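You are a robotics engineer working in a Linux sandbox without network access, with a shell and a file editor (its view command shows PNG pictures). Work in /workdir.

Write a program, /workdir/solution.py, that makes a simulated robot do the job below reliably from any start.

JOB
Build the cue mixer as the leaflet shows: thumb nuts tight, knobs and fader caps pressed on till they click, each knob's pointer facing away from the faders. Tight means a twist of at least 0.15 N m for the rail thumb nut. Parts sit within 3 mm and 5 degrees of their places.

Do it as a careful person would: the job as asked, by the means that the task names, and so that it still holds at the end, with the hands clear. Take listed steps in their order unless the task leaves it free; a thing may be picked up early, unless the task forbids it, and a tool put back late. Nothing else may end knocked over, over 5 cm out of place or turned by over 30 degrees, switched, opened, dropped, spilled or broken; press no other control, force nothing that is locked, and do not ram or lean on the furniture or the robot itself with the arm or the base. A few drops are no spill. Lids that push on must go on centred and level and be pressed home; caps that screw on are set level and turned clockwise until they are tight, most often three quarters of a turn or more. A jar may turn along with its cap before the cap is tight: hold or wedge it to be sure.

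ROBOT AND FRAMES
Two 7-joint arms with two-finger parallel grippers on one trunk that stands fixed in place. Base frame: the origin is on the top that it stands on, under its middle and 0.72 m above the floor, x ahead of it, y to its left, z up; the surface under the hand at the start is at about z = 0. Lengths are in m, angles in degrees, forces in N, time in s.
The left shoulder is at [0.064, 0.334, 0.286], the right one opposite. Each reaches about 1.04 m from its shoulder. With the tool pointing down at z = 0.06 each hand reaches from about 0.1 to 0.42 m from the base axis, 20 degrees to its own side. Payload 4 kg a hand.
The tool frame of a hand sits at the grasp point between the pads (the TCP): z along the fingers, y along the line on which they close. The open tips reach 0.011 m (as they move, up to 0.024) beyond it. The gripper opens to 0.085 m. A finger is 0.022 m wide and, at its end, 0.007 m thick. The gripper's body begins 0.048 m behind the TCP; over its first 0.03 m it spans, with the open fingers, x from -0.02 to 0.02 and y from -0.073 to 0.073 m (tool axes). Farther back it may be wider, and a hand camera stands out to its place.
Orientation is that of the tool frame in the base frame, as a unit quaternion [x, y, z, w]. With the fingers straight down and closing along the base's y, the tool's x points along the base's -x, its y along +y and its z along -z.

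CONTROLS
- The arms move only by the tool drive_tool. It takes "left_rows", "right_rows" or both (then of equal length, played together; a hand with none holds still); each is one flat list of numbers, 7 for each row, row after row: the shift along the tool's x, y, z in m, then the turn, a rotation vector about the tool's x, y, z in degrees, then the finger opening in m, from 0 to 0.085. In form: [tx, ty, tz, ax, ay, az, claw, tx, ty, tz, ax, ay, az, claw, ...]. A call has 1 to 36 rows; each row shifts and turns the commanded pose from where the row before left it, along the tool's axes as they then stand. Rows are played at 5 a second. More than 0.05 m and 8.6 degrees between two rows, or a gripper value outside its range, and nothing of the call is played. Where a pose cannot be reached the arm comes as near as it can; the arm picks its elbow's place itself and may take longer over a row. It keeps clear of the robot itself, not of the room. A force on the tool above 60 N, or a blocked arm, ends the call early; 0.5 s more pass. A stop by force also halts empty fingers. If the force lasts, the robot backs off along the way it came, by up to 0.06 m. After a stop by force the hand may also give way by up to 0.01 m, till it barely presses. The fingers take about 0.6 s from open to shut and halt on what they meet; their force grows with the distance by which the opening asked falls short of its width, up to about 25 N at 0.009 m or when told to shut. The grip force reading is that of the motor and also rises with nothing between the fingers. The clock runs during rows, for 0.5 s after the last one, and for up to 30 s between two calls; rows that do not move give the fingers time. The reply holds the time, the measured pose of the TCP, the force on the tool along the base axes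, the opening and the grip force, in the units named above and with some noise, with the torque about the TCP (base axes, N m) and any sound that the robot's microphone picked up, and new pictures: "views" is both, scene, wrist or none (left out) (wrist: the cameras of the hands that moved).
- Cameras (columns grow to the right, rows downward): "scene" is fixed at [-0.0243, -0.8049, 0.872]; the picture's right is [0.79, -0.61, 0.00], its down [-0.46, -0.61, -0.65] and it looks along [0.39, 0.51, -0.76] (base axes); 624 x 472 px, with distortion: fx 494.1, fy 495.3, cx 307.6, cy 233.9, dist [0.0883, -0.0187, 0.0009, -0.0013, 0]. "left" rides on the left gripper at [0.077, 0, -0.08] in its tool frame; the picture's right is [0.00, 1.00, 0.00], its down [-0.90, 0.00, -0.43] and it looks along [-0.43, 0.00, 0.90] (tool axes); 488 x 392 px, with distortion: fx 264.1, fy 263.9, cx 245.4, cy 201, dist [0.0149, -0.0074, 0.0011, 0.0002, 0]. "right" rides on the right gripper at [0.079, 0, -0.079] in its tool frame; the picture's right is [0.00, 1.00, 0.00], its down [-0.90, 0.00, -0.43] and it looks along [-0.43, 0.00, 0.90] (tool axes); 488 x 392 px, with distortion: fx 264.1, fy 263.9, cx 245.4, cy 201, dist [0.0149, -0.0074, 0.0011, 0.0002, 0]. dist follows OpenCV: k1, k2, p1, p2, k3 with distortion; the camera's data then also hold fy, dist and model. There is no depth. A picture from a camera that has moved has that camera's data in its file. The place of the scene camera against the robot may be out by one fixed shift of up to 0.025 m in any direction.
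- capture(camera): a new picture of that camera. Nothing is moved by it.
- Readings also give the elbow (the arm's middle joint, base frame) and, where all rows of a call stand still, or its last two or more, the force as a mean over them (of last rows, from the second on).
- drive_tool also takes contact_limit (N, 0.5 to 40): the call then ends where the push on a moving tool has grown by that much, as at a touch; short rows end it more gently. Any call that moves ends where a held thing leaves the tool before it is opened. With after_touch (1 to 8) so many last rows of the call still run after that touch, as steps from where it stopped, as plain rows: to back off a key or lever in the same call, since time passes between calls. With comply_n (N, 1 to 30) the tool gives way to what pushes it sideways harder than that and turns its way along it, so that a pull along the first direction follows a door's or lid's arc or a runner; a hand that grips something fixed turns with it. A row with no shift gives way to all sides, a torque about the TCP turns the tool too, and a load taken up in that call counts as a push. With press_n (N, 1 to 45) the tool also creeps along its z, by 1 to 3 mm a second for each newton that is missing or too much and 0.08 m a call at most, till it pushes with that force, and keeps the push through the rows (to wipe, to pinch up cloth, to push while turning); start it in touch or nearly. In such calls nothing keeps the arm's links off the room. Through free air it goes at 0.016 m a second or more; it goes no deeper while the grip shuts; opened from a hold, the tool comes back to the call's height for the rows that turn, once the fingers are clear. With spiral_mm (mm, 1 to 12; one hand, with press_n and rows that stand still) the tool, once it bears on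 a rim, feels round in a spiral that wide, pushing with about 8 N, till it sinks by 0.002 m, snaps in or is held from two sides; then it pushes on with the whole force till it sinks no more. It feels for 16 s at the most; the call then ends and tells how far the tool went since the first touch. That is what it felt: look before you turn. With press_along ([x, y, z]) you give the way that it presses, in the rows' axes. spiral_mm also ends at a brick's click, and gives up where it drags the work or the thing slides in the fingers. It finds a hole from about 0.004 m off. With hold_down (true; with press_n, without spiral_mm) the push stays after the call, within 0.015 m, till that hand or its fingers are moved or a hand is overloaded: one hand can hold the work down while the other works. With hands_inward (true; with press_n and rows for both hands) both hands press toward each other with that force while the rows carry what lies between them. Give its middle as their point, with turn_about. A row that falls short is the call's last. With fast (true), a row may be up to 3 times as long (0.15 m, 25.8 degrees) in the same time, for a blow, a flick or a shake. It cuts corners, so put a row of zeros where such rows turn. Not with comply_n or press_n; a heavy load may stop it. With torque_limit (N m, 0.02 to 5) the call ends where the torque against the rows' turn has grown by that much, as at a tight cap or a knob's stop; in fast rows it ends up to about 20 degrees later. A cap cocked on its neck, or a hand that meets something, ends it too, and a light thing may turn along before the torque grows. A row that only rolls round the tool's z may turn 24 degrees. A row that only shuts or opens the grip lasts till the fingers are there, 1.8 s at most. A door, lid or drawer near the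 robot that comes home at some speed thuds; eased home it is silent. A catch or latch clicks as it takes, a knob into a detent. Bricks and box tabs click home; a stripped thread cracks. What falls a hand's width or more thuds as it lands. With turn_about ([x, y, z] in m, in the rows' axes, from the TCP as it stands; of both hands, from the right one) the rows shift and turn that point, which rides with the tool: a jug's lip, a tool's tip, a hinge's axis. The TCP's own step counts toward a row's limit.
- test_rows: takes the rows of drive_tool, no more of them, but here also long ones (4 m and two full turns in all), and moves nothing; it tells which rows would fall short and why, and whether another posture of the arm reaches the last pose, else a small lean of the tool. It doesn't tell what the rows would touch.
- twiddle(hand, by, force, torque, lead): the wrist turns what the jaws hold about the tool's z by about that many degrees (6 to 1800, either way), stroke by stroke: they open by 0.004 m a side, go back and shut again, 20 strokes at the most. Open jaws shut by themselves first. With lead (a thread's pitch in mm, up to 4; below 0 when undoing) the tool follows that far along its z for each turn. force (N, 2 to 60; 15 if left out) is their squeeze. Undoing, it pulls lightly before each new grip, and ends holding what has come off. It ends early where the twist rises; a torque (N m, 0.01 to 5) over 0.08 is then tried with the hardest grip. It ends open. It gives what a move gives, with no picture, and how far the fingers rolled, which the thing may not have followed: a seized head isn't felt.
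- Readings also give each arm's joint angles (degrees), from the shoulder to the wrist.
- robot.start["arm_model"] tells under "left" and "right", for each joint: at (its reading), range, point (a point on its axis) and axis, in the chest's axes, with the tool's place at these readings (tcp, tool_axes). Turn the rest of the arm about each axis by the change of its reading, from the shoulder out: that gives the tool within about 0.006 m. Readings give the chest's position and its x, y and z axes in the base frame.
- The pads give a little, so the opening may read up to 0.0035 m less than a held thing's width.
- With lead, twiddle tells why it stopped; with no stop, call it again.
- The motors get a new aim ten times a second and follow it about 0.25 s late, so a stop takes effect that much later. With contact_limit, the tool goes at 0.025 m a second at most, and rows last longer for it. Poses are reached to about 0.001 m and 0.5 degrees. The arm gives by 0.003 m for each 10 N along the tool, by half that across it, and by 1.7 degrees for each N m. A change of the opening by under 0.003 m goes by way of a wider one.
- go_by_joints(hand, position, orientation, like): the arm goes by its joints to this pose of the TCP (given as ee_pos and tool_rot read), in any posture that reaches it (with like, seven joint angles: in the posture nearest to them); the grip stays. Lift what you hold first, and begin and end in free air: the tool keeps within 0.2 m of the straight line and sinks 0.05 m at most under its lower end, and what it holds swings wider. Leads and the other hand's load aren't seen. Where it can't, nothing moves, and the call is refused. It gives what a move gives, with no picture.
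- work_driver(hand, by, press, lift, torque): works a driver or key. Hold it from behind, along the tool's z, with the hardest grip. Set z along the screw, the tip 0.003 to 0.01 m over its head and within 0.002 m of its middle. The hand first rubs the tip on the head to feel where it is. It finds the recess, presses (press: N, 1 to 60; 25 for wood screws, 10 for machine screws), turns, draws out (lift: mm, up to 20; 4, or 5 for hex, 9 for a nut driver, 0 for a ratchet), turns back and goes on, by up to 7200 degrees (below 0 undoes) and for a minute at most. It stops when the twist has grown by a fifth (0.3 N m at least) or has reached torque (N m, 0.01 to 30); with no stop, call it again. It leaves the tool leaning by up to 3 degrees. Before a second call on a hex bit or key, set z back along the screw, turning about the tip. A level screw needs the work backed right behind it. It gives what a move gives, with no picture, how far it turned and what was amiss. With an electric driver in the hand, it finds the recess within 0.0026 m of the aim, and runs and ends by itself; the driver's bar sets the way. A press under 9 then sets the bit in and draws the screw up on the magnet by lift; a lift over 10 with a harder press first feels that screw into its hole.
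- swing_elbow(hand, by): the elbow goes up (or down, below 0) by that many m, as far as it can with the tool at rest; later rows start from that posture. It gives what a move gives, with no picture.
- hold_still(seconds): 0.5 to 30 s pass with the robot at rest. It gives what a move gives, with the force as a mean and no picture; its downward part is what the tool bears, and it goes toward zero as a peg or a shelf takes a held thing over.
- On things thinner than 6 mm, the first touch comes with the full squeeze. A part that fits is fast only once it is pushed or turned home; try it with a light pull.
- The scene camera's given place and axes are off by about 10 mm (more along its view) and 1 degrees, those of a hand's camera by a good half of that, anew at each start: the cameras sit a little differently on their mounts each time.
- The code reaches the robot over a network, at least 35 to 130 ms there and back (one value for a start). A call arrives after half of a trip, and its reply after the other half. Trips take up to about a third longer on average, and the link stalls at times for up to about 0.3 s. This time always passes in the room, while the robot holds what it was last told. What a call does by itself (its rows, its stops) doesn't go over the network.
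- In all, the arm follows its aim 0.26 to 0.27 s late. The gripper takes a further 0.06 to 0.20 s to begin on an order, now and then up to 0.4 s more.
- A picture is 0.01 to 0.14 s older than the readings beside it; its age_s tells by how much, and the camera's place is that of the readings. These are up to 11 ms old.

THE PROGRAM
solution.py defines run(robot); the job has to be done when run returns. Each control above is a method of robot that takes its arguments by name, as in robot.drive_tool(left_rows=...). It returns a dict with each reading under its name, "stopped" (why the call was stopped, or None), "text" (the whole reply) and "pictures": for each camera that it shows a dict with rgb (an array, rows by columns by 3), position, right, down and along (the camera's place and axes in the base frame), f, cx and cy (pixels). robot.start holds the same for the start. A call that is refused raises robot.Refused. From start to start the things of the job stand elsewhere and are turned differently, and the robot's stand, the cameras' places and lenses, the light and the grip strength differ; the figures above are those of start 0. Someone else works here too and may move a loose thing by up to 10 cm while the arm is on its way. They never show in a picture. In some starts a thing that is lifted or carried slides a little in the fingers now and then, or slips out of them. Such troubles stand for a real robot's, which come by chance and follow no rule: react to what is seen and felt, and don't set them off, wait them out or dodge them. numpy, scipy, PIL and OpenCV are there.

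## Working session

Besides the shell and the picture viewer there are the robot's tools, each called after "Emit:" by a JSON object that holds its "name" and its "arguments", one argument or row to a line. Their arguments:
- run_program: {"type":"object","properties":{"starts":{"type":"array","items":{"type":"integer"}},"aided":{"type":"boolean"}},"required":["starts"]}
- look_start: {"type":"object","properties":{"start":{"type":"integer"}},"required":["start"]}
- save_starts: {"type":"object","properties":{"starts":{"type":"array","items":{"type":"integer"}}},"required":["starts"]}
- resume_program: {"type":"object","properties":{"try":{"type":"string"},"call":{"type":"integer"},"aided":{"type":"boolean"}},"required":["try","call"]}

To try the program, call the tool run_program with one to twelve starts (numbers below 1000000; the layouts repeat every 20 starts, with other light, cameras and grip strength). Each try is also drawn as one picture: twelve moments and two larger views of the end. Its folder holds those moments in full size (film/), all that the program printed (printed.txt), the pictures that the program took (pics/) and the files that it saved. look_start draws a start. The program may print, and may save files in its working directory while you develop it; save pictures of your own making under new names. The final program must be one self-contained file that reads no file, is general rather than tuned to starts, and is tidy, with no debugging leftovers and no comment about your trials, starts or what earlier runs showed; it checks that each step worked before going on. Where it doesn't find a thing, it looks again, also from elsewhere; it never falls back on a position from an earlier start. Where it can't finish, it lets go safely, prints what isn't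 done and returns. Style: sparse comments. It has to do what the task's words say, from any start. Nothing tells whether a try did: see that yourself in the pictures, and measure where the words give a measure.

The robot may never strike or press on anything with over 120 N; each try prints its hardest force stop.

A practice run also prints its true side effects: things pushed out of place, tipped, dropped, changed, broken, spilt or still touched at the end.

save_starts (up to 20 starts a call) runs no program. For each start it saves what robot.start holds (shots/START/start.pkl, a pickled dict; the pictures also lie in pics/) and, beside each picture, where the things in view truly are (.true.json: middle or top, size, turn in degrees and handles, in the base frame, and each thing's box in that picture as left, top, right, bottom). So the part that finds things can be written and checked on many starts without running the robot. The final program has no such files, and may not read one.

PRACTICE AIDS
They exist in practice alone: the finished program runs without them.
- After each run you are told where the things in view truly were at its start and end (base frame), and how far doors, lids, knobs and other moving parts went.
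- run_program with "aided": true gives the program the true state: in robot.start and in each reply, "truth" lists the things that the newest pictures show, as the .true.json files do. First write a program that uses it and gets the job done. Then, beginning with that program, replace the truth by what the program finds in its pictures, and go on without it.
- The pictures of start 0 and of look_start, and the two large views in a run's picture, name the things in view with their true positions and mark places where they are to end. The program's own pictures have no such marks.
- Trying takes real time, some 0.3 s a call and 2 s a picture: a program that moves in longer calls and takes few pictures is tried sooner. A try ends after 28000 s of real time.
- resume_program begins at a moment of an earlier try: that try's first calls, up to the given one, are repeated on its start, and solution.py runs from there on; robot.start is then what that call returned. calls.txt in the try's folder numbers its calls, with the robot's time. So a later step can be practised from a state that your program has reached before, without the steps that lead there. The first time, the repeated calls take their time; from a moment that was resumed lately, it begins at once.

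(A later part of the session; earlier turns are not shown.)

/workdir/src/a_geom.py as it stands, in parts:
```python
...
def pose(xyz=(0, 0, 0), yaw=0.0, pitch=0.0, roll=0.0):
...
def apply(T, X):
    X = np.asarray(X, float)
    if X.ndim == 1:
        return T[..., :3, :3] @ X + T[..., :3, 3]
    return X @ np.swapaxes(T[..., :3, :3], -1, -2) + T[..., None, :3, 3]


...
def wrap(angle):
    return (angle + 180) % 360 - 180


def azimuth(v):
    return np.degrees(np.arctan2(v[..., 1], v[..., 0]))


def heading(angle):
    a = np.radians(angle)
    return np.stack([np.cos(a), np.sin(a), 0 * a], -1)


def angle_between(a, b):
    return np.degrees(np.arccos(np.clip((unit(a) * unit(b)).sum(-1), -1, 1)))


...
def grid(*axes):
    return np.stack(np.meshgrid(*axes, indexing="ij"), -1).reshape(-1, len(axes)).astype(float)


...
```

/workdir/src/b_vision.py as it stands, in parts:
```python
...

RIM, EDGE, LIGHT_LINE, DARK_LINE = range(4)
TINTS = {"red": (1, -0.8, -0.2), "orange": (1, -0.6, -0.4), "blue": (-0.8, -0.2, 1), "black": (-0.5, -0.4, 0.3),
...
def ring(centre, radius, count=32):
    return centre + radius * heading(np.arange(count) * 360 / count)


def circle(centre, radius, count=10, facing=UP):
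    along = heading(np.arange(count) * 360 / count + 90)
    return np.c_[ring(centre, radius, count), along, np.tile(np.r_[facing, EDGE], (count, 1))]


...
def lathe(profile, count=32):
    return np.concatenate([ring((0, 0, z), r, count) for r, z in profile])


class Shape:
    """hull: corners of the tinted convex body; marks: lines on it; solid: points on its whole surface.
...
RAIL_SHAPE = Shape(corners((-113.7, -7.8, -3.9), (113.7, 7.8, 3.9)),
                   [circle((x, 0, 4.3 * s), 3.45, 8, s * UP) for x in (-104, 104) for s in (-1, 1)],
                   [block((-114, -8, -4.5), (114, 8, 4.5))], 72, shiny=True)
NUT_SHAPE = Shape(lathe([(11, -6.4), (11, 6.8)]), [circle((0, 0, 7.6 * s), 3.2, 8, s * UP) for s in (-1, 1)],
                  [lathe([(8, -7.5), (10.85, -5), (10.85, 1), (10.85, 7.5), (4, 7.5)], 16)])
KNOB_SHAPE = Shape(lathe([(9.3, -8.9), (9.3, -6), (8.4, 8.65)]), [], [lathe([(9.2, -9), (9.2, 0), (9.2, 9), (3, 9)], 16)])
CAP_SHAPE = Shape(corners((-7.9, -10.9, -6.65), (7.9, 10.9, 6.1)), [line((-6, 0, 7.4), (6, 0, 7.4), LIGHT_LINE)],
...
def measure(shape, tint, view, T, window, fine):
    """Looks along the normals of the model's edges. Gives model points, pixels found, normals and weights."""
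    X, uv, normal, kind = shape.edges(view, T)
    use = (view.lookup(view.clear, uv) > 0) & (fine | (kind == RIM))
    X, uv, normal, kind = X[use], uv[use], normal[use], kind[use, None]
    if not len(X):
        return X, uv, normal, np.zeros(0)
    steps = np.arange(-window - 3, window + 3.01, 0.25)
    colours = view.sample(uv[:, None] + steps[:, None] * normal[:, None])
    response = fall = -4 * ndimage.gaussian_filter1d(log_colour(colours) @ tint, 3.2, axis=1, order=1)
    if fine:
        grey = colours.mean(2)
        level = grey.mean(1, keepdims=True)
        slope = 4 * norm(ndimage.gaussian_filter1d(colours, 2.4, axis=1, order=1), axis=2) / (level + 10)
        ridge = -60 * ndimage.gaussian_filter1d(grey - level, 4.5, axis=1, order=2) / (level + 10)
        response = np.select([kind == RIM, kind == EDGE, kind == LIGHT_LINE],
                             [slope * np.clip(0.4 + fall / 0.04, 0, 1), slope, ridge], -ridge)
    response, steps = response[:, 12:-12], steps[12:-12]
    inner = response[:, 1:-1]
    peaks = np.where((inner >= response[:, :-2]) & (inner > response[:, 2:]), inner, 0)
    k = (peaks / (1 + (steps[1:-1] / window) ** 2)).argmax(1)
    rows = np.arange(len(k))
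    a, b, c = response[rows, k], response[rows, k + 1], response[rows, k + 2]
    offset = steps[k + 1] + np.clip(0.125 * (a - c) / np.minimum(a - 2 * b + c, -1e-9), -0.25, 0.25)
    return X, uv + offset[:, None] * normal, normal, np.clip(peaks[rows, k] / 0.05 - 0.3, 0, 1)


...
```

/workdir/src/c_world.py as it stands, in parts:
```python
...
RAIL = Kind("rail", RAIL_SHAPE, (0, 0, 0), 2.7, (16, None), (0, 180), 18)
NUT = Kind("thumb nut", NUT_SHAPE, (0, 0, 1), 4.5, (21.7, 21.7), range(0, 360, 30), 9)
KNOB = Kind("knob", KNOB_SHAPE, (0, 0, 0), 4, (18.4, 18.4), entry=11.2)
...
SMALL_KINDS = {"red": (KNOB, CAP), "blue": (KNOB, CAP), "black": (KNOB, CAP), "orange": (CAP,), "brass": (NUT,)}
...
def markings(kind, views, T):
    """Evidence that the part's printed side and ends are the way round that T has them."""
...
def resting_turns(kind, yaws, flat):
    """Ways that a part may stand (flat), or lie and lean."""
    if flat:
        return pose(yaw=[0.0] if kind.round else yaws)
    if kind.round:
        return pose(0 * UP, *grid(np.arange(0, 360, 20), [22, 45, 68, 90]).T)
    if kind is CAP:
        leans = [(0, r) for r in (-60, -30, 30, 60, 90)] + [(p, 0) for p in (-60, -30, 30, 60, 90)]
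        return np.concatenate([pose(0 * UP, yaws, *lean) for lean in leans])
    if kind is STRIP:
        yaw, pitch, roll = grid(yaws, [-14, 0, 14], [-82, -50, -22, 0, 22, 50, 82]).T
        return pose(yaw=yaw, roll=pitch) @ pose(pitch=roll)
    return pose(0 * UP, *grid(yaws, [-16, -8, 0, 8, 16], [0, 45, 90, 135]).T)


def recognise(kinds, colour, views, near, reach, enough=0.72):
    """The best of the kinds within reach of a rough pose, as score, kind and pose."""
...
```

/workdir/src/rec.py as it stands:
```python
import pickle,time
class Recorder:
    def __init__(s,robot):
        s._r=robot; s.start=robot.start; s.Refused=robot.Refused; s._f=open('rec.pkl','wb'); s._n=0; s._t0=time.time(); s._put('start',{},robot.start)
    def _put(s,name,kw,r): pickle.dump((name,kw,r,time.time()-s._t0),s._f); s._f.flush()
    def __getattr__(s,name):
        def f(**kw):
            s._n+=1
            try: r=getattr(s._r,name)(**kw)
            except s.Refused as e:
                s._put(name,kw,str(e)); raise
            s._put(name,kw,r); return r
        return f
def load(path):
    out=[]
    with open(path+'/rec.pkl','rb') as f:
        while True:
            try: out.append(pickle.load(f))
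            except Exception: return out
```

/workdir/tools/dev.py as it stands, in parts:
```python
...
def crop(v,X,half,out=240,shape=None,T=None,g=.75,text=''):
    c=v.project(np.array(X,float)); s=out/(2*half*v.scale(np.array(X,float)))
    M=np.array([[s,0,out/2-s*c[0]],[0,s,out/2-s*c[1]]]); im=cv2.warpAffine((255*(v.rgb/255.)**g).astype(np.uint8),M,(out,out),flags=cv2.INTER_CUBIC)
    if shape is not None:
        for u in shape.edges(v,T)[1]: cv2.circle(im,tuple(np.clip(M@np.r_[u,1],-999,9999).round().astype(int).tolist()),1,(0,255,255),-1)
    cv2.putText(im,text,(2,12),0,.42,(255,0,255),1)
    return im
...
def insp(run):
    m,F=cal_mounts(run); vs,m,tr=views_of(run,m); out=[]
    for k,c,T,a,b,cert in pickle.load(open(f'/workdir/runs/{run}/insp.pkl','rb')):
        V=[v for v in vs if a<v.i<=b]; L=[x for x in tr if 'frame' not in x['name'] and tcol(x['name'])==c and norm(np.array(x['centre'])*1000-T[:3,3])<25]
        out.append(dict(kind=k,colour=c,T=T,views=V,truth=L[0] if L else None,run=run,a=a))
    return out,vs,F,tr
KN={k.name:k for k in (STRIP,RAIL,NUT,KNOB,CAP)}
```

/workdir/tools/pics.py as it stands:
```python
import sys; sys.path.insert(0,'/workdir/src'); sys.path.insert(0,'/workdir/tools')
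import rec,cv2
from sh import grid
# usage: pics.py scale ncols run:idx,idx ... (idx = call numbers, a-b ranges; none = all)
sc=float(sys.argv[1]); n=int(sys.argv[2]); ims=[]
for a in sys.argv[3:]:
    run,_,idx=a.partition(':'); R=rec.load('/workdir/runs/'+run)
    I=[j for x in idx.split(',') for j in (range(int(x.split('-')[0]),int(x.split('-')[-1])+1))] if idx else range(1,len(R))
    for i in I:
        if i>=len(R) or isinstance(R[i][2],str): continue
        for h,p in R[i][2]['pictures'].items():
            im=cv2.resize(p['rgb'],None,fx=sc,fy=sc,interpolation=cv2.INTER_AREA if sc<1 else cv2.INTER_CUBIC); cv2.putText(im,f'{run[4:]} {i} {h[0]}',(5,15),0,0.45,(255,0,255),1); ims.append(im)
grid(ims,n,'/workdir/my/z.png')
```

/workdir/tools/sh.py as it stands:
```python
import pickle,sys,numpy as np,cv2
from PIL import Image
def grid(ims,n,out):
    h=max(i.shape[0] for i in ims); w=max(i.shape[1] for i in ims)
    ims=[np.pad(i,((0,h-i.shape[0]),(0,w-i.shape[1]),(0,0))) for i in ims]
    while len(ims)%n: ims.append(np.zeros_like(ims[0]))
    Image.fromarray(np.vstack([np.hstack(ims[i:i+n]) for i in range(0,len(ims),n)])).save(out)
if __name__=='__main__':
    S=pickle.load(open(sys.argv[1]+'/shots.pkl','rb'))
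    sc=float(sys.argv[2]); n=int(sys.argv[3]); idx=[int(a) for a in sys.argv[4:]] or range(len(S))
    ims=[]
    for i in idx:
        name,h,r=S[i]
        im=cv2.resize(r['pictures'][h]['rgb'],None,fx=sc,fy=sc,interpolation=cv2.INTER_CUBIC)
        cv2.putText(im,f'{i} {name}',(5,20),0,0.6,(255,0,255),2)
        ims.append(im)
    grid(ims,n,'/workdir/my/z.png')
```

View /workdir/my/z.png

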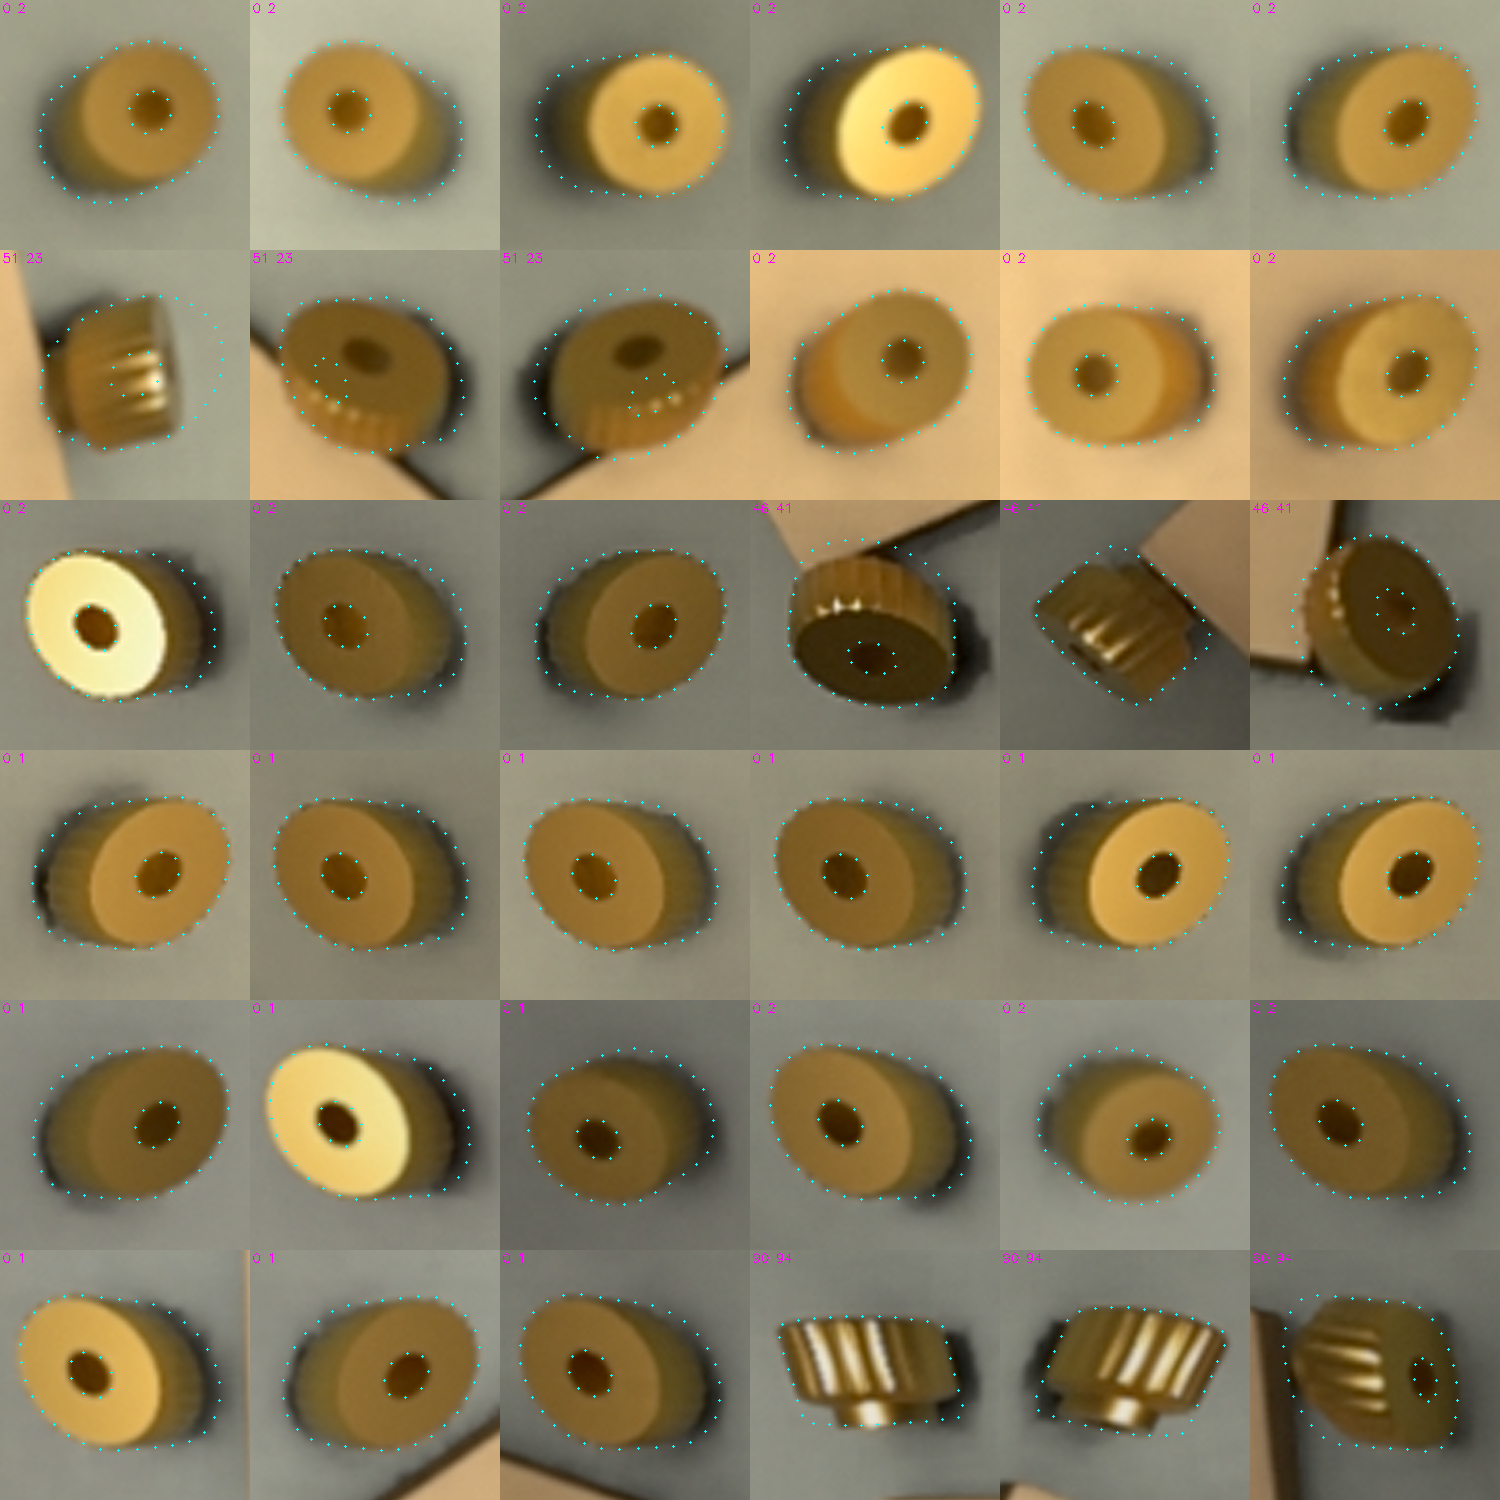

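```bash
cd /workdir; python3 - <<'E'
s=open('src/b_vision.py').read()
s=s.replace("RIM, EDGE, LIGHT_LINE, DARK_LINE = range(4)","RIM, EDGE, HOLE, LIGHT_LINE, DARK_LINE = range(5)")
s=s.replace('''def circle(centre, radius, count=10, facing=UP):
    along = heading(np.arange(count) * 360 / count + 90)
    return np.c_[ring(centre, radius, count), along, np.tile(np.r_[facing, EDGE], (count, 1))]''','''def circle(centre, radius, kind=EDGE, count=10, facing=UP):
    along = heading(np.arange(count) * 360 / count + 90)
    return np.c_[ring(centre, radius, count), along, np.tile(np.r_[facing, kind], (count, 1))]''')
s=s.replace("circle((x, 0, 4.3 * s), 3.45, 8, s * UP)","circle((x, 0, 4.3 * s), 3.45, HOLE, 10, s * UP)")
a=s.index('NUT_SHAPE = '); b=s.index('KNOB_SHAPE = ')
s=s[:a]+'''NUT_SHAPE = Shape(lathe([(6, -7.3), (10.9, -3.5), (10.9, 7.3)]),
                  [circle((0, 0, 7.5 * s), 3.2, HOLE, 12, s * UP) for s in (-1, 1)]
                  + [circle((0, 0, 7.4), 10.8, count=14), circle((0, 0, -7.4), 6, count=14, facing=-UP)],
                  [lathe([(6, -7.5), (10.9, -3.5), (10.9, 2), (10.9, 7.5), (4, 7.5)], 16)])
'''+s[b:]
s=s.replace('''        response = np.select([kind == RIM, kind == EDGE, kind == LIGHT_LINE],
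                             [slope * np.clip(0.4 + fall / 0.04, 0, 1), slope, ridge], -ridge)''','''        rising = np.gradient(grey, axis=1) > 0
        response = np.select([kind == RIM, kind == EDGE, kind == HOLE, kind == LIGHT_LINE],
                             [slope * np.clip(0.4 + fall / 0.04, 0, 1), slope, slope * rising, ridge], -ridge)''')
open('src/b_vision.py','w').write(s)
s=open('src/c_world.py').read()
s=s.replace('''        return pose(0 * UP, *grid(np.arange(0, 360, 20), [22, 45, 68, 90]).T)''','''        yaw, pitch = grid(np.arange(0, 360, 20), np.arange(22.5, 181 if kind is NUT else 91, 22.5)).T
        return pose(yaw=yaw, pitch=pitch) @ pose(yaw=-yaw)''')
s=s.replace('NUT_SHAPE, (0, 0, 1), 4.5,','NUT_SHAPE, (0, 0, 2), 4.5,')
open('src/c_world.py','w').write(s)
E
cat > /tmp/a2.py <<'E'
import sys; sys.path.insert(0,'/workdir/tools')
from dev import *
ims=[]
for run in sys.argv[1:]:
    I,vs,F,tr=insp(run)
    for d in I:
        if len(d['views'])<2: continue
        t0=time.time(); sc,k,T=recognise([KN[d['kind']]] if d['kind'] else SMALL_KINDS[d['colour']],d['colour'],d['views'],d['T'],20 if d['kind'] else 12); x=d['truth']
        if k is None: print(run[-2:],d['a'],d['colour'],'none'); continue
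        tl=angle_between(T[:3,2],UP); 
        print(run[-2:],d['a'],d['colour'],k.name,round(sc,2),'tilt',tl.round(1),'foot',apply(T,k.shape.solid)[:,2].min().round(1),'mk',round(markings(k,d['views'],T),2),*(['|',x['tilt'],(T[:3,3]-1000*np.array(x['centre'])).round(1),wrap(azimuth(T[:3,0])-x['yaw']).round(1) if k is not NUT else ''] if x else []))
        if k.small and (tl>10 or sc<.5):
            for v in d['views']: ims.append(crop(v,T[:3,3],22,170,k.shape,T,text=f"{run[-2:]} {d['a']} {k.name[:5]} {tl:.0f} {sc:.2f}"))
mont(ims,9,'/workdir/my/z.png')
E
python3 /tmp/a2.py 017_start4{1,2,3,4}
```

```text
41 56 black fader cap 0.83 tilt 1.3 foot -0.3 mk 1.96
41 63 black none
41 69 blue knob 0.8 tilt 0.2 foot -0.0 mk 1.92 | 0 [ 0.8 -0.4  0. ] 0.7
41 75 blue fader cap 0.82 tilt 33.0 foot 0.3 mk 1.49
41 81 brass thumb nut 0.62 tilt 4.4 foot -0.5 mk 0.0 | 0 [ 0.5  0.1 -0.6] 
41 87 brass thumb nut 0.59 tilt 5.2 foot -0.7 mk 0.0 | 0 [ 0.3 -0.  -0.7] 
41 93 brass thumb nut 0.49 tilt 64.3 foot 0.0 mk 0.0 | 51 [-0.3 -0.1  0.2] 
41 99 red fader cap 0.91 tilt 0.5 foot 9.0 mk 1.94
41 106 brass thumb nut 0.62 tilt 3.7 foot 8.4 mk 0.0 | 0 [-0.1  0.1 -0.8] 
41 112 blue knob 0.83 tilt 0.5 foot 8.6 mk 1.93 | 0 [ 0.1  0.3 -0.4] -0.1
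41 119 orange fader cap 0.82 tilt 0.3 foot 0.1 mk 1.94
41 126 steel rail 0.75 tilt 1.3 foot 15.7 mk 0.0 | 0 [ 0.1 -0.2 -0.5] -179.9
41 136 steel rail 0.68 tilt 1.3 foot 15.6 mk 0.0 | 0 [-0.  -0.2 -0.6] -179.9
41 146 black knob 0.76 tilt 3.2 foot 0.2 mk 1.92 | 0 [0.9 0.1 0.7] -6.8
41 152 red knob 0.71 tilt 0.5 foot 0.1 mk 1.93 | 0 [0.2 0.6 0.1] 1.9
41 160 red knob 0.86 tilt 0.5 foot -0.2 mk 1.93 | 0 [-0.2 -0.1 -0.1] -0.1
41 166 yellow strip 0.7 tilt 1.3 foot 8.7 mk 0.91 | 0 [0.4 0.5 0.1] -0.0
41 172 black knob 0.75 tilt 1.2 foot -0.2 mk 1.93
41 178 cream strip 0.72 tilt 0.1 foot 9.3 mk 1.09 | 0 [ 0.1 -0.7  0.5] -0.0
41 184 grey strip 0.74 tilt 0.4 foot 8.7 mk 0.73 | 0 [-0.3 -0.4 -0.1] 0.0
41 192 green strip 0.79 tilt 4.4 foot -0.6 mk 0.4 | 4 [ 0.1 -0.4 -0.2] -0.4
42 56 brass thumb nut 0.63 tilt 4.7 foot -1.0 mk 0.0 | 0 [-0.3  0.1 -1. ] 
42 63 black knob 0.86 tilt 0.2 foot 0.0 mk 1.89
42 69 brass thumb nut 0.61 tilt 2.9 foot -0.9 mk 0.0 | 0 [ 0.5 -0.6 -1.1] 
42 75 brass thumb nut 0.62 tilt 5.0 foot -0.2 mk 0.0 | 0 [ 0.3  0.4 -0.2] 
42 81 orange fader cap 0.95 tilt 0.8 foot -0.2 mk 1.9
42 87 blue fader cap 0.91 tilt 0.2 foot 9.0 mk 1.91
42 93 black fader cap 0.87 tilt 0.7 foot -0.2 mk 1.9
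42 99 red knob 0.82 tilt 0.8 foot 8.6 mk 1.9 | 0 [ 0.1 -0.4 -0.3] -0.2
42 105 steel rail 0.67 tilt 0.5 foot 15.9 mk 0.0 | 0 [ 0.  -0.2 -0.2] 180.0
42 111 steel rail 0.73 tilt 0.1 foot 15.8 mk 0.0 | 0 [ 0.  -0.1 -0.5] 180.0
42 117 blue knob 0.89 tilt 0.4 foot -0.0 mk 1.89 | 0 [ 0.3 -0.3  0.1] 3.1
42 123 brass thumb nut 0.03 tilt 100.2 foot 1.3 mk 0.0
42 134 red knob 0.87 tilt 0.6 foot 9.1 mk 1.89 | 0 [0.1 0.  0.2] 0.8
42 140 red fader cap 0.93 tilt 1.0 foot 0.3 mk 1.91
42 146 brass thumb nut 0.63 tilt 3.9 foot -0.8 mk 0.0 | 0 [ 0.  -0.2 -0.9] 
42 152 black knob 0.67 tilt 89.9 foot 0.6 mk -0.0 | 90 [0.5 0.1 0.7] -0.1
42 158 blue knob 0.9 tilt 0.4 foot -0.0 mk 1.88 | 0 [ 0.4 -0.3  0. ] -0.7
42 164 yellow strip 0.79 tilt 0.2 foot -0.1 mk 1.18 | 0 [ 0.5 -0.4 -0. ] 0.4
42 172 grey strip 0.76 tilt 0.2 foot 8.9 mk 1.03 | 0 [ 0.2 -0.3 -0.1] -0.2
42 178 cream strip 0.75 tilt 0.3 foot 8.9 mk 1.36 | 0 [ 0.1 -0.3 -0. ] -0.0
42 186 green strip 0.73 tilt 0.5 foot -0.4 mk 0.52 | 0 [-0.  -0.8 -0.2] -0.5
42 197 black none
43 58 brass thumb nut 0.68 tilt 2.3 foot -0.6 mk 0.0 | 0 [ 0.1  0.  -0.8] 
43 65 brass thumb nut 0.68 tilt 49.1 foot -0.9 mk 0.0 | 46 [ 0.2  0.5 -0.4] 
43 71 blue knob 0.89 tilt 0.9 foot 8.7 mk 1.94 | 0 [-0.1  0.3 -0.1] -1.1
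43 77 brass thumb nut 0.66 tilt 4.3 foot -0.8 mk 0.0 | 0 [ 0.3  0.2 -0.9] 
43 84 steel rail 0.74 tilt 1.1 foot 15.3 mk 0.0 | 0 [ 0.1  0.1 -0.8] 180.0
43 92 steel rail 0.74 tilt 1.0 foot 15.7 mk 0.0 | 0 [ 0.1  0.2 -0.4] 180.0
43 99 black fader cap 0.83 tilt 91.9 foot 0.3 mk 0.27
43 107 red knob 0.82 tilt 0.1 foot 8.9 mk 1.9 | 0 [-0.2  0.  -0.1] -1.1
43 114 red fader cap 0.86 tilt 0.4 foot -0.0 mk 1.91
43 120 black knob 0.91 tilt 0.1 foot 0.0 mk 1.89
43 126 blue fader cap 0.96 tilt 0.5 foot -0.0 mk 1.92
43 132 blue knob 0.87 tilt 0.2 foot -0.0 mk 1.88 | 0 [-0.3 -0.1  0. ] 0.2
43 138 red knob 0.89 tilt 0.2 foot -0.1 mk 1.88 | 0 [ 0.3  0.4 -0. ] -1.6
43 144 orange fader cap 0.95 tilt 0.5 foot -0.2 mk 1.92
43 150 brass thumb nut 0.6 tilt 4.3 foot -0.9 mk 0.0 | 0 [ 0.3  0.1 -1. ] 
43 156 black knob 0.85 tilt 0.3 foot 0.0 mk 1.88 | 0 [0.1 0.6 0. ] -0.3
43 162 yellow strip 0.71 tilt 0.9 foot 8.7 mk 1.23 | 0 [0.  0.5 0. ] 0.1
43 168 cream strip 0.77 tilt 0.2 foot 8.9 mk 1.58 | 0 [-0.   0.2 -0. ] -0.0
43 174 grey strip 0.75 tilt 0.3 foot 9.0 mk 1.11 | 0 [0.  0.1 0.1] -0.0
43 180 green strip 0.75 tilt 7.1 foot -0.6 mk 0.79 | 7 [ 0.3 -0.4 -0.4] 0.2
44 88 brass thumb nut 0.59 tilt 4.0 foot -0.9 mk 0.0 | 0 [-0.4 -0.2 -1. ] 
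44 94 red knob 0.85 tilt 0.3 foot -0.2 mk 1.86 | 0 [ 0.1  0.2 -0.1] -1.2
44 100 black fader cap 0.75 tilt 1.6 foot 8.7 mk 1.83
44 106 blue knob 0.89 tilt 0.4 foot 8.9 mk 1.87 | 0 [ 0.1  0.  -0. ] -1.2
44 114 black knob 0.85 tilt 0.2 foot 9.1 mk 1.86 | 0 [ 0.2 -0.   0.1] 0.0
44 121 steel rail 0.71 tilt 0.0 foot 16.1 mk 0.0 | 0 [ 0.1  0.1 -0.3] 180.0
44 127 steel rail 0.7 tilt 0.1 foot 15.7 mk 0.0 | 0 [ 0.1  0.1 -0.7] 180.0
44 133 brass thumb nut 0.62 tilt 4.9 foot -1.5 mk 0.0 | 0 [ 0.1 -0.4 -1.5] 
44 141 red fader cap 0.8 tilt 37.6 foot 0.1 mk 1.01
44 147 blue fader cap 0.86 tilt 0.7 foot -0.1 mk 1.87
44 153 brass thumb nut 0.6 tilt 4.1 foot -0.8 mk 0.0 | 0 [ 0.1  0.1 -0.9] 
44 159 brass thumb nut 0.7 tilt 91.6 foot -0.3 mk 0.0 | 90 [ 0.7  0.4 -0.2] 
44 166 red knob 0.86 tilt 0.5 foot -0.0 mk 1.9 | 0 [ 0.1 -0.2  0. ] -0.5
44 172 blue knob 0.89 tilt 0.5 foot 0.1 mk 1.87 | 0 [-0.  -0.2  0.1] -2.5
44 183 orange fader cap 0.9 tilt 0.3 foot 0.0 mk 1.89
44 189 black knob 0.8 tilt 0.6 foot 0.0 mk 1.88
44 195 grey strip 0.72 tilt 0.4 foot -0.2 mk 1.05 | 0 [ 0.6 -0.3 -0. ] 0.1
44 201 yellow strip 0.76 tilt 1.0 foot 8.6 mk 1.09 | 0 [-0.2  0.3 -0. ] 0.4
44 207 black fader cap 0.12 tilt 63.8 foot -1.1 mk -0.38
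44 213 cream strip 0.72 tilt 0.2 foot 9.0 mk 1.35 | 0 [ 0.1 -0.4  0. ] -0.1
44 219 green strip 0.76 tilt 8.1 foot -0.4 mk 0.68 | 8 [ 0.  -0.2 -0. ] -0.5
44 225 black fader cap 0.4 tilt 61.4 foot -2.8 mk -0.0
```

View /workdir/my/z.png

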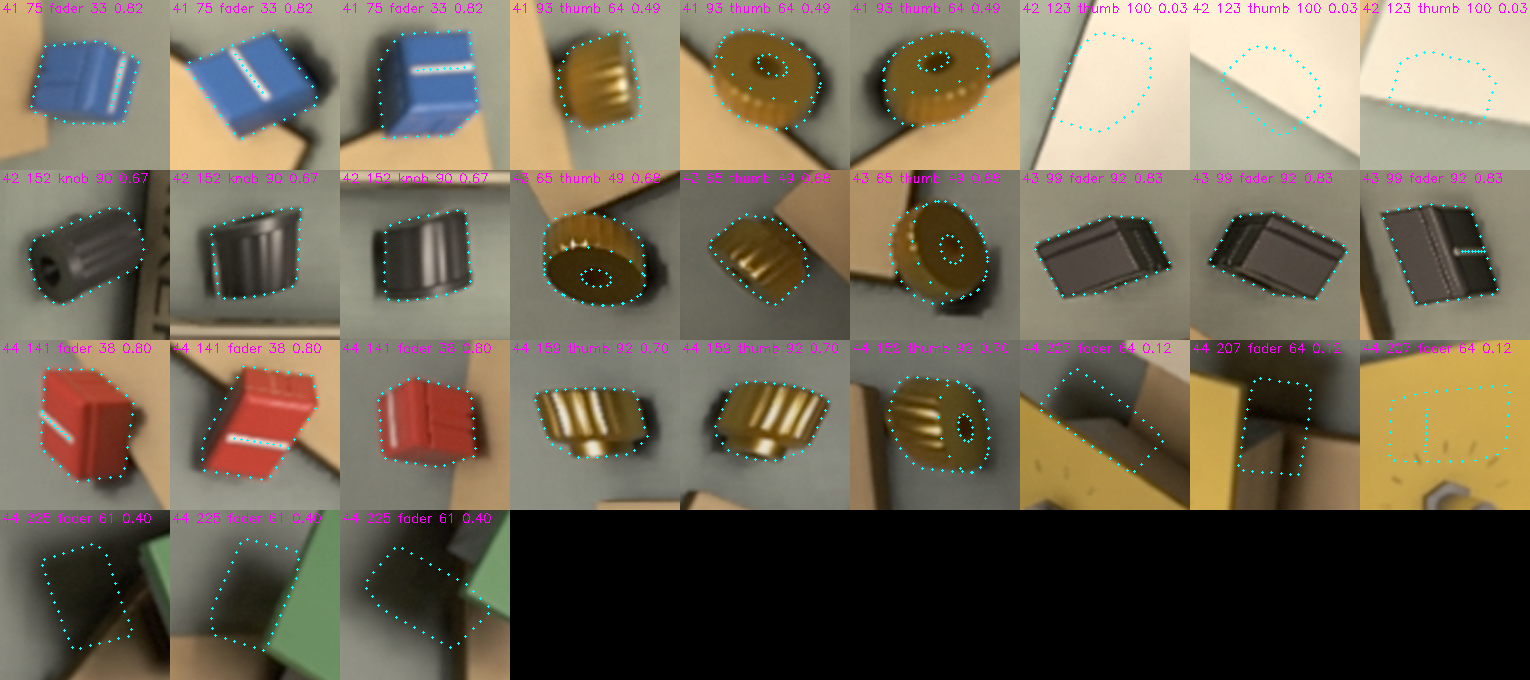

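```bash
cd /workdir; grep -n "twiddle\|spiral" runs/01[0-4]_start15/calls.txt | cut -c1-420 | head -20; grep -h -i "twiddle\|stroke" runs/01[0-4]_start15/printed.txt | cut -c1-500 | head; python3 - <<'E'
import sys; sys.path.insert(0,'/workdir/src')
import rec
R=rec.load('runs/017_start41')
for i in (57,58,59): print(R[i][0],R[i][2]['text'],'\n',list(R[i][2].keys()),'\n')
import numpy as np
for n in ('go_by_joints','drive_tool'):
    d=np.array([(b[3]-a[3],b[2]['time_s']-a[2]['time_s']) for a,b in zip(R,R[1:]) if b[0]==n and not isinstance(a[2],str) and not isinstance(b[2],str)]); print(n,len(d),np.median(d,0),d.sum(0))
for s in (41,42,43,44): print([(i,r[2][:150]) for i,r in enumerate(rec.load(f'runs/017_start{s}')) if isinstance(r[2],str)])
E
```

```text
runs/010_start15/calls.txt:148:148 326.8 s twiddle
runs/010_start15/calls.txt:150:150 330.4 s twiddle
runs/010_start15/calls.txt:152:152 333.9 s twiddle
runs/010_start15/calls.txt:157:157 341.4 s twiddle
runs/010_start15/calls.txt:159:159 345.0 s twiddle
runs/014_start15/calls.txt:67:67 163.2 s twiddle
runs/014_start15/calls.txt:69:69 166.1 s twiddle
runs/014_start15/calls.txt:71:71 169.0 s twiddle
runs/014_start15/calls.txt:73:73 171.8 s twiddle
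runs/014_start15/calls.txt:75:75 174.6 s twiddle
[tw] [102.5  82.   84.1] F=[-0.1 -0.2  1.5] T=[0.03, -0.05, 0.02] o=0.0 g=33.3 fingers rolled: 0.0 strokes: 0 stopped: the jaws are shut, and hold nothing
341.4 {'stopped': 'the jaws are shut, and hold nothing', 'time_s': 341.4, 'fingers rolled': 0.0, 'strokes': 0, 'pictures': {}}
[tw] [102.4  82.   84.6] F=[ 0.2 -0.1  1.9] T=[0.02, 0.03, 0.02] o=0.0 g=33.8 fingers rolled: 0.0 strokes: 0 stopped: the jaws are shut, and hold nothing
345.0 {'stopped': 'the jaws are shut, and hold nothing', 'time_s': 345.0, 'fingers rolled': 0.0, 'strokes': 0, 'pictures': {}}
[tw] [108.4  80.   82.9] F=[-0.2  0.3  1.8] T=[0.01, -0.01, -0.03] o=0.0 g=30.9 fingers rolled: 0.0 strokes: 0 stopped: the jaws are shut, and hold nothing
163.2 3.5483291149139404 {'stopped': 'the jaws are shut, and hold nothing', 'time_s': 163.2, 'fingers rolled': 0.0, 'strokes': 0, 'pictures': {}}
[tw] [108.4  80.   82.9] F=[-0.   0.1 -0.1] T=[0.01, 0.0, -0.01] o=0.0 g=30.9 fingers rolled: 0.0 strokes: 0 stopped: the jaws are shut, and hold nothing
166.1 4.064733266830444 {'stopped': 'the jaws are shut, and hold nothing', 'time_s': 166.1, 'fingers rolled': 0.0, 'strokes': 0, 'pictures': {}}
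[tw] [108.4  80.   82.9] F=[-0.1 -0.1  0.1] T=[0.02, -0.01, 0.01] o=0.0 g=30.7 fingers rolled: 0.0 strokes: 0 stopped: the jaws are shut, and hold nothing
169.0 3.9340896606445312 {'stopped': 'the jaws are shut, and hold nothing', 'time_s': 169.0, 'fingers rolled': 0.0, 'strokes': 0, 'pictures': {}}
go_by_joints time_s: 155.7
left_ee_pos: [0.0247, 0.6685, 0.3604]
left_tool_rot: [0.668, 0.744, 0.0, -0.001]
left_wrist_force: [0.2, -0.3, 0.2]
left_torque: [-0.03, 0.0, 0.01]
left_opening: 0.0043
left_grasp_force: 0.0
left_joint angles: [-94.7, 3.7, 1.6, 92.9, -0.2, 83.3, 0.3]
left_elbow: [0.0549, 0.3573, 0.707]
right_ee_pos: [0.0247, -0.6682, 0.36]
right_tool_rot: [-0.67, 0.742, 0.0, -0.003]
right_wrist_force: [-0.9, -0.2, -0.1]
right_torque: [0.03, -0.01, -0.02]
right_opening: 0.0035
right_grasp_force: 0.1
right_joint angles: [-86.2, 3.4, 10.5, 93.2, -0.4, 83.2, 0.9]
right_elbow: [0.0558, -0.3595, 0.7061]
chest position: [0.0002, -0.0, 0.2858]
chest axes: [[1.0, 0.0, 0.0], [0.0, 1.0, 0.0], [0.0, 0.0, 1.0]] 
 ['stopped', 'text', 'time_s', 'left_ee_pos', 'left_tool_rot', 'left_wrist_force', 'left_torque', 'left_opening', 'left_grasp_force', 'left_joint angles', 'left_elbow', 'right_ee_pos', 'right_tool_rot', 'right_wrist_force', 'right_torque', 'right_opening', 'right_grasp_force', 'right_joint angles', 'right_elbow', 'chest position', 'chest axes', 'truth', 'pictures'] 

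go_by_joints time_s: 158.9
left_ee_pos: [0.0248, 0.6685, 0.3604]
left_tool_rot: [0.668, 0.744, 0.0, -0.001]
left_wrist_force: [-0.1, 0.3, -0.2]
left_torque: [0.02, 0.0, 0.0]
left_opening: 0.0043
left_grasp_force: 0.0
left_joint angles: [-94.7, 3.6, 1.6, 92.9, -0.1, 83.3, 0.3]
left_elbow: [0.0549, 0.3573, 0.707]
right_ee_pos: [0.6042, -0.6987, 0.097]
right_tool_rot: [0.995, -0.087, 0.043, 0.005]
right_wrist_force: [0.4, 0.6, 0.7]
right_torque: [0.02, 0.0, -0.02]
right_opening: 0.0035
right_grasp_force: 0.0
right_joint angles: [-35.6, 54.8, -1.1, 58.3, -1.3, 62.5, 25.6]
right_elbow: [0.3374, -0.5375, 0.5253]
chest position: [0.0002, -0.0, 0.2858]
chest axes: [[1.0, 0.0001, 0.0], [-0.0001, 1.0, 0.0], [0.0, 0.0, 1.0]] 
 ['stopped', 'text', 'time_s', 'left_ee_pos', 'left_tool_rot', 'left_wrist_force', 'left_torque', 'left_opening', 'left_grasp_force', 'left_joint angles', 'left_elbow', 'right_ee_pos', 'right_tool_rot', 'right_wrist_force', 'right_torque', 'right_opening', 'right_grasp_force', 'right_joint angles', 'right_elbow', 'chest position', 'chest axes', 'truth', 'pictures'] 

drive_tool time_s: 159.7
left_ee_pos: [0.0249, 0.6685, 0.3604]
left_tool_rot: [0.668, 0.744, 0.0, -0.001]
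left_wrist_force: [-0.8, -0.2, -0.8]
left_mean force: [0.18, -0.05, -0.1]
left_torque: [0.0, 0.0, 0.01]
left_opening: 0.0043
left_grasp_force: 0.0
left_joint angles: [-94.7, 3.6, 1.6, 92.9, -0.1, 83.3, 0.3]
left_elbow: [0.0549, 0.3573, 0.707]
right_ee_pos: [0.6038, -0.699, 0.0972]
right_tool_rot: [0.995, -0.087, 0.043, 0.005]
right_wrist_force: [-0.2, -0.6, 0.1]
right_mean force: [-0.28, 0.15, -0.08]
right_torque: [0.0, 0.01, 0.0]
right_opening: 0.0035
right_grasp_force: 0.1
right_joint angles: [-35.7, 54.8, -1.1, 58.3, -1.3, 62.5, 25.6]
right_elbow: [0.3356, -0.5358, 0.5293]
right joints allow a turn about the tool's z of: [230.0, -170.0]
chest position: [0.0002, -0.0, 0.2858]
chest axes: [[1.0, 0.0, 0.0], [0.0, 1.0, 0.0], [0.0, 0.0, 1.0]] 
 ['stopped', 'text', 'time_s', 'left_ee_pos', 'left_tool_rot', 'left_wrist_force', 'left_mean force', 'left_torque', 'left_opening', 'left_grasp_force', 'left_joint angles', 'left_elbow', 'right_ee_pos', 'right_tool_rot', 'right_wrist_force', 'right_mean force', 'right_torque', 'right_opening', 'right_grasp_force', 'right_joint angles', 'right_elbow', "right joints allow a turn about the tool's z of", 'chest position', 'chest axes', 'truth', 'pictures'] 

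go_by_joints 106 [3.58379602 2.7       ] [507.52328944 384.9       ]
drive_tool 90 [1.71504807 0.8       ] [151.90406489  71.2       ]
[(190, 'it found no way there; nothing moved'), (199, 'it found no way there; nothing moved'), (200, 'it found no way there; nothing moved'), (202, 'it found no way there; nothing moved')]
[(191, 'it found no way there; nothing moved'), (192, 'it found no way there; nothing moved'), (193, 'it found no way there; nothing moved'), (194, 'it found no way there; nothing moved')]
[(54, 'it found no way there; nothing moved')]
[]
```

```bash
cd /workdir; python3 tools/pics.py 0.62 5 017_start44:1-36 017_start41:193-202
```

```text
(no output)
```

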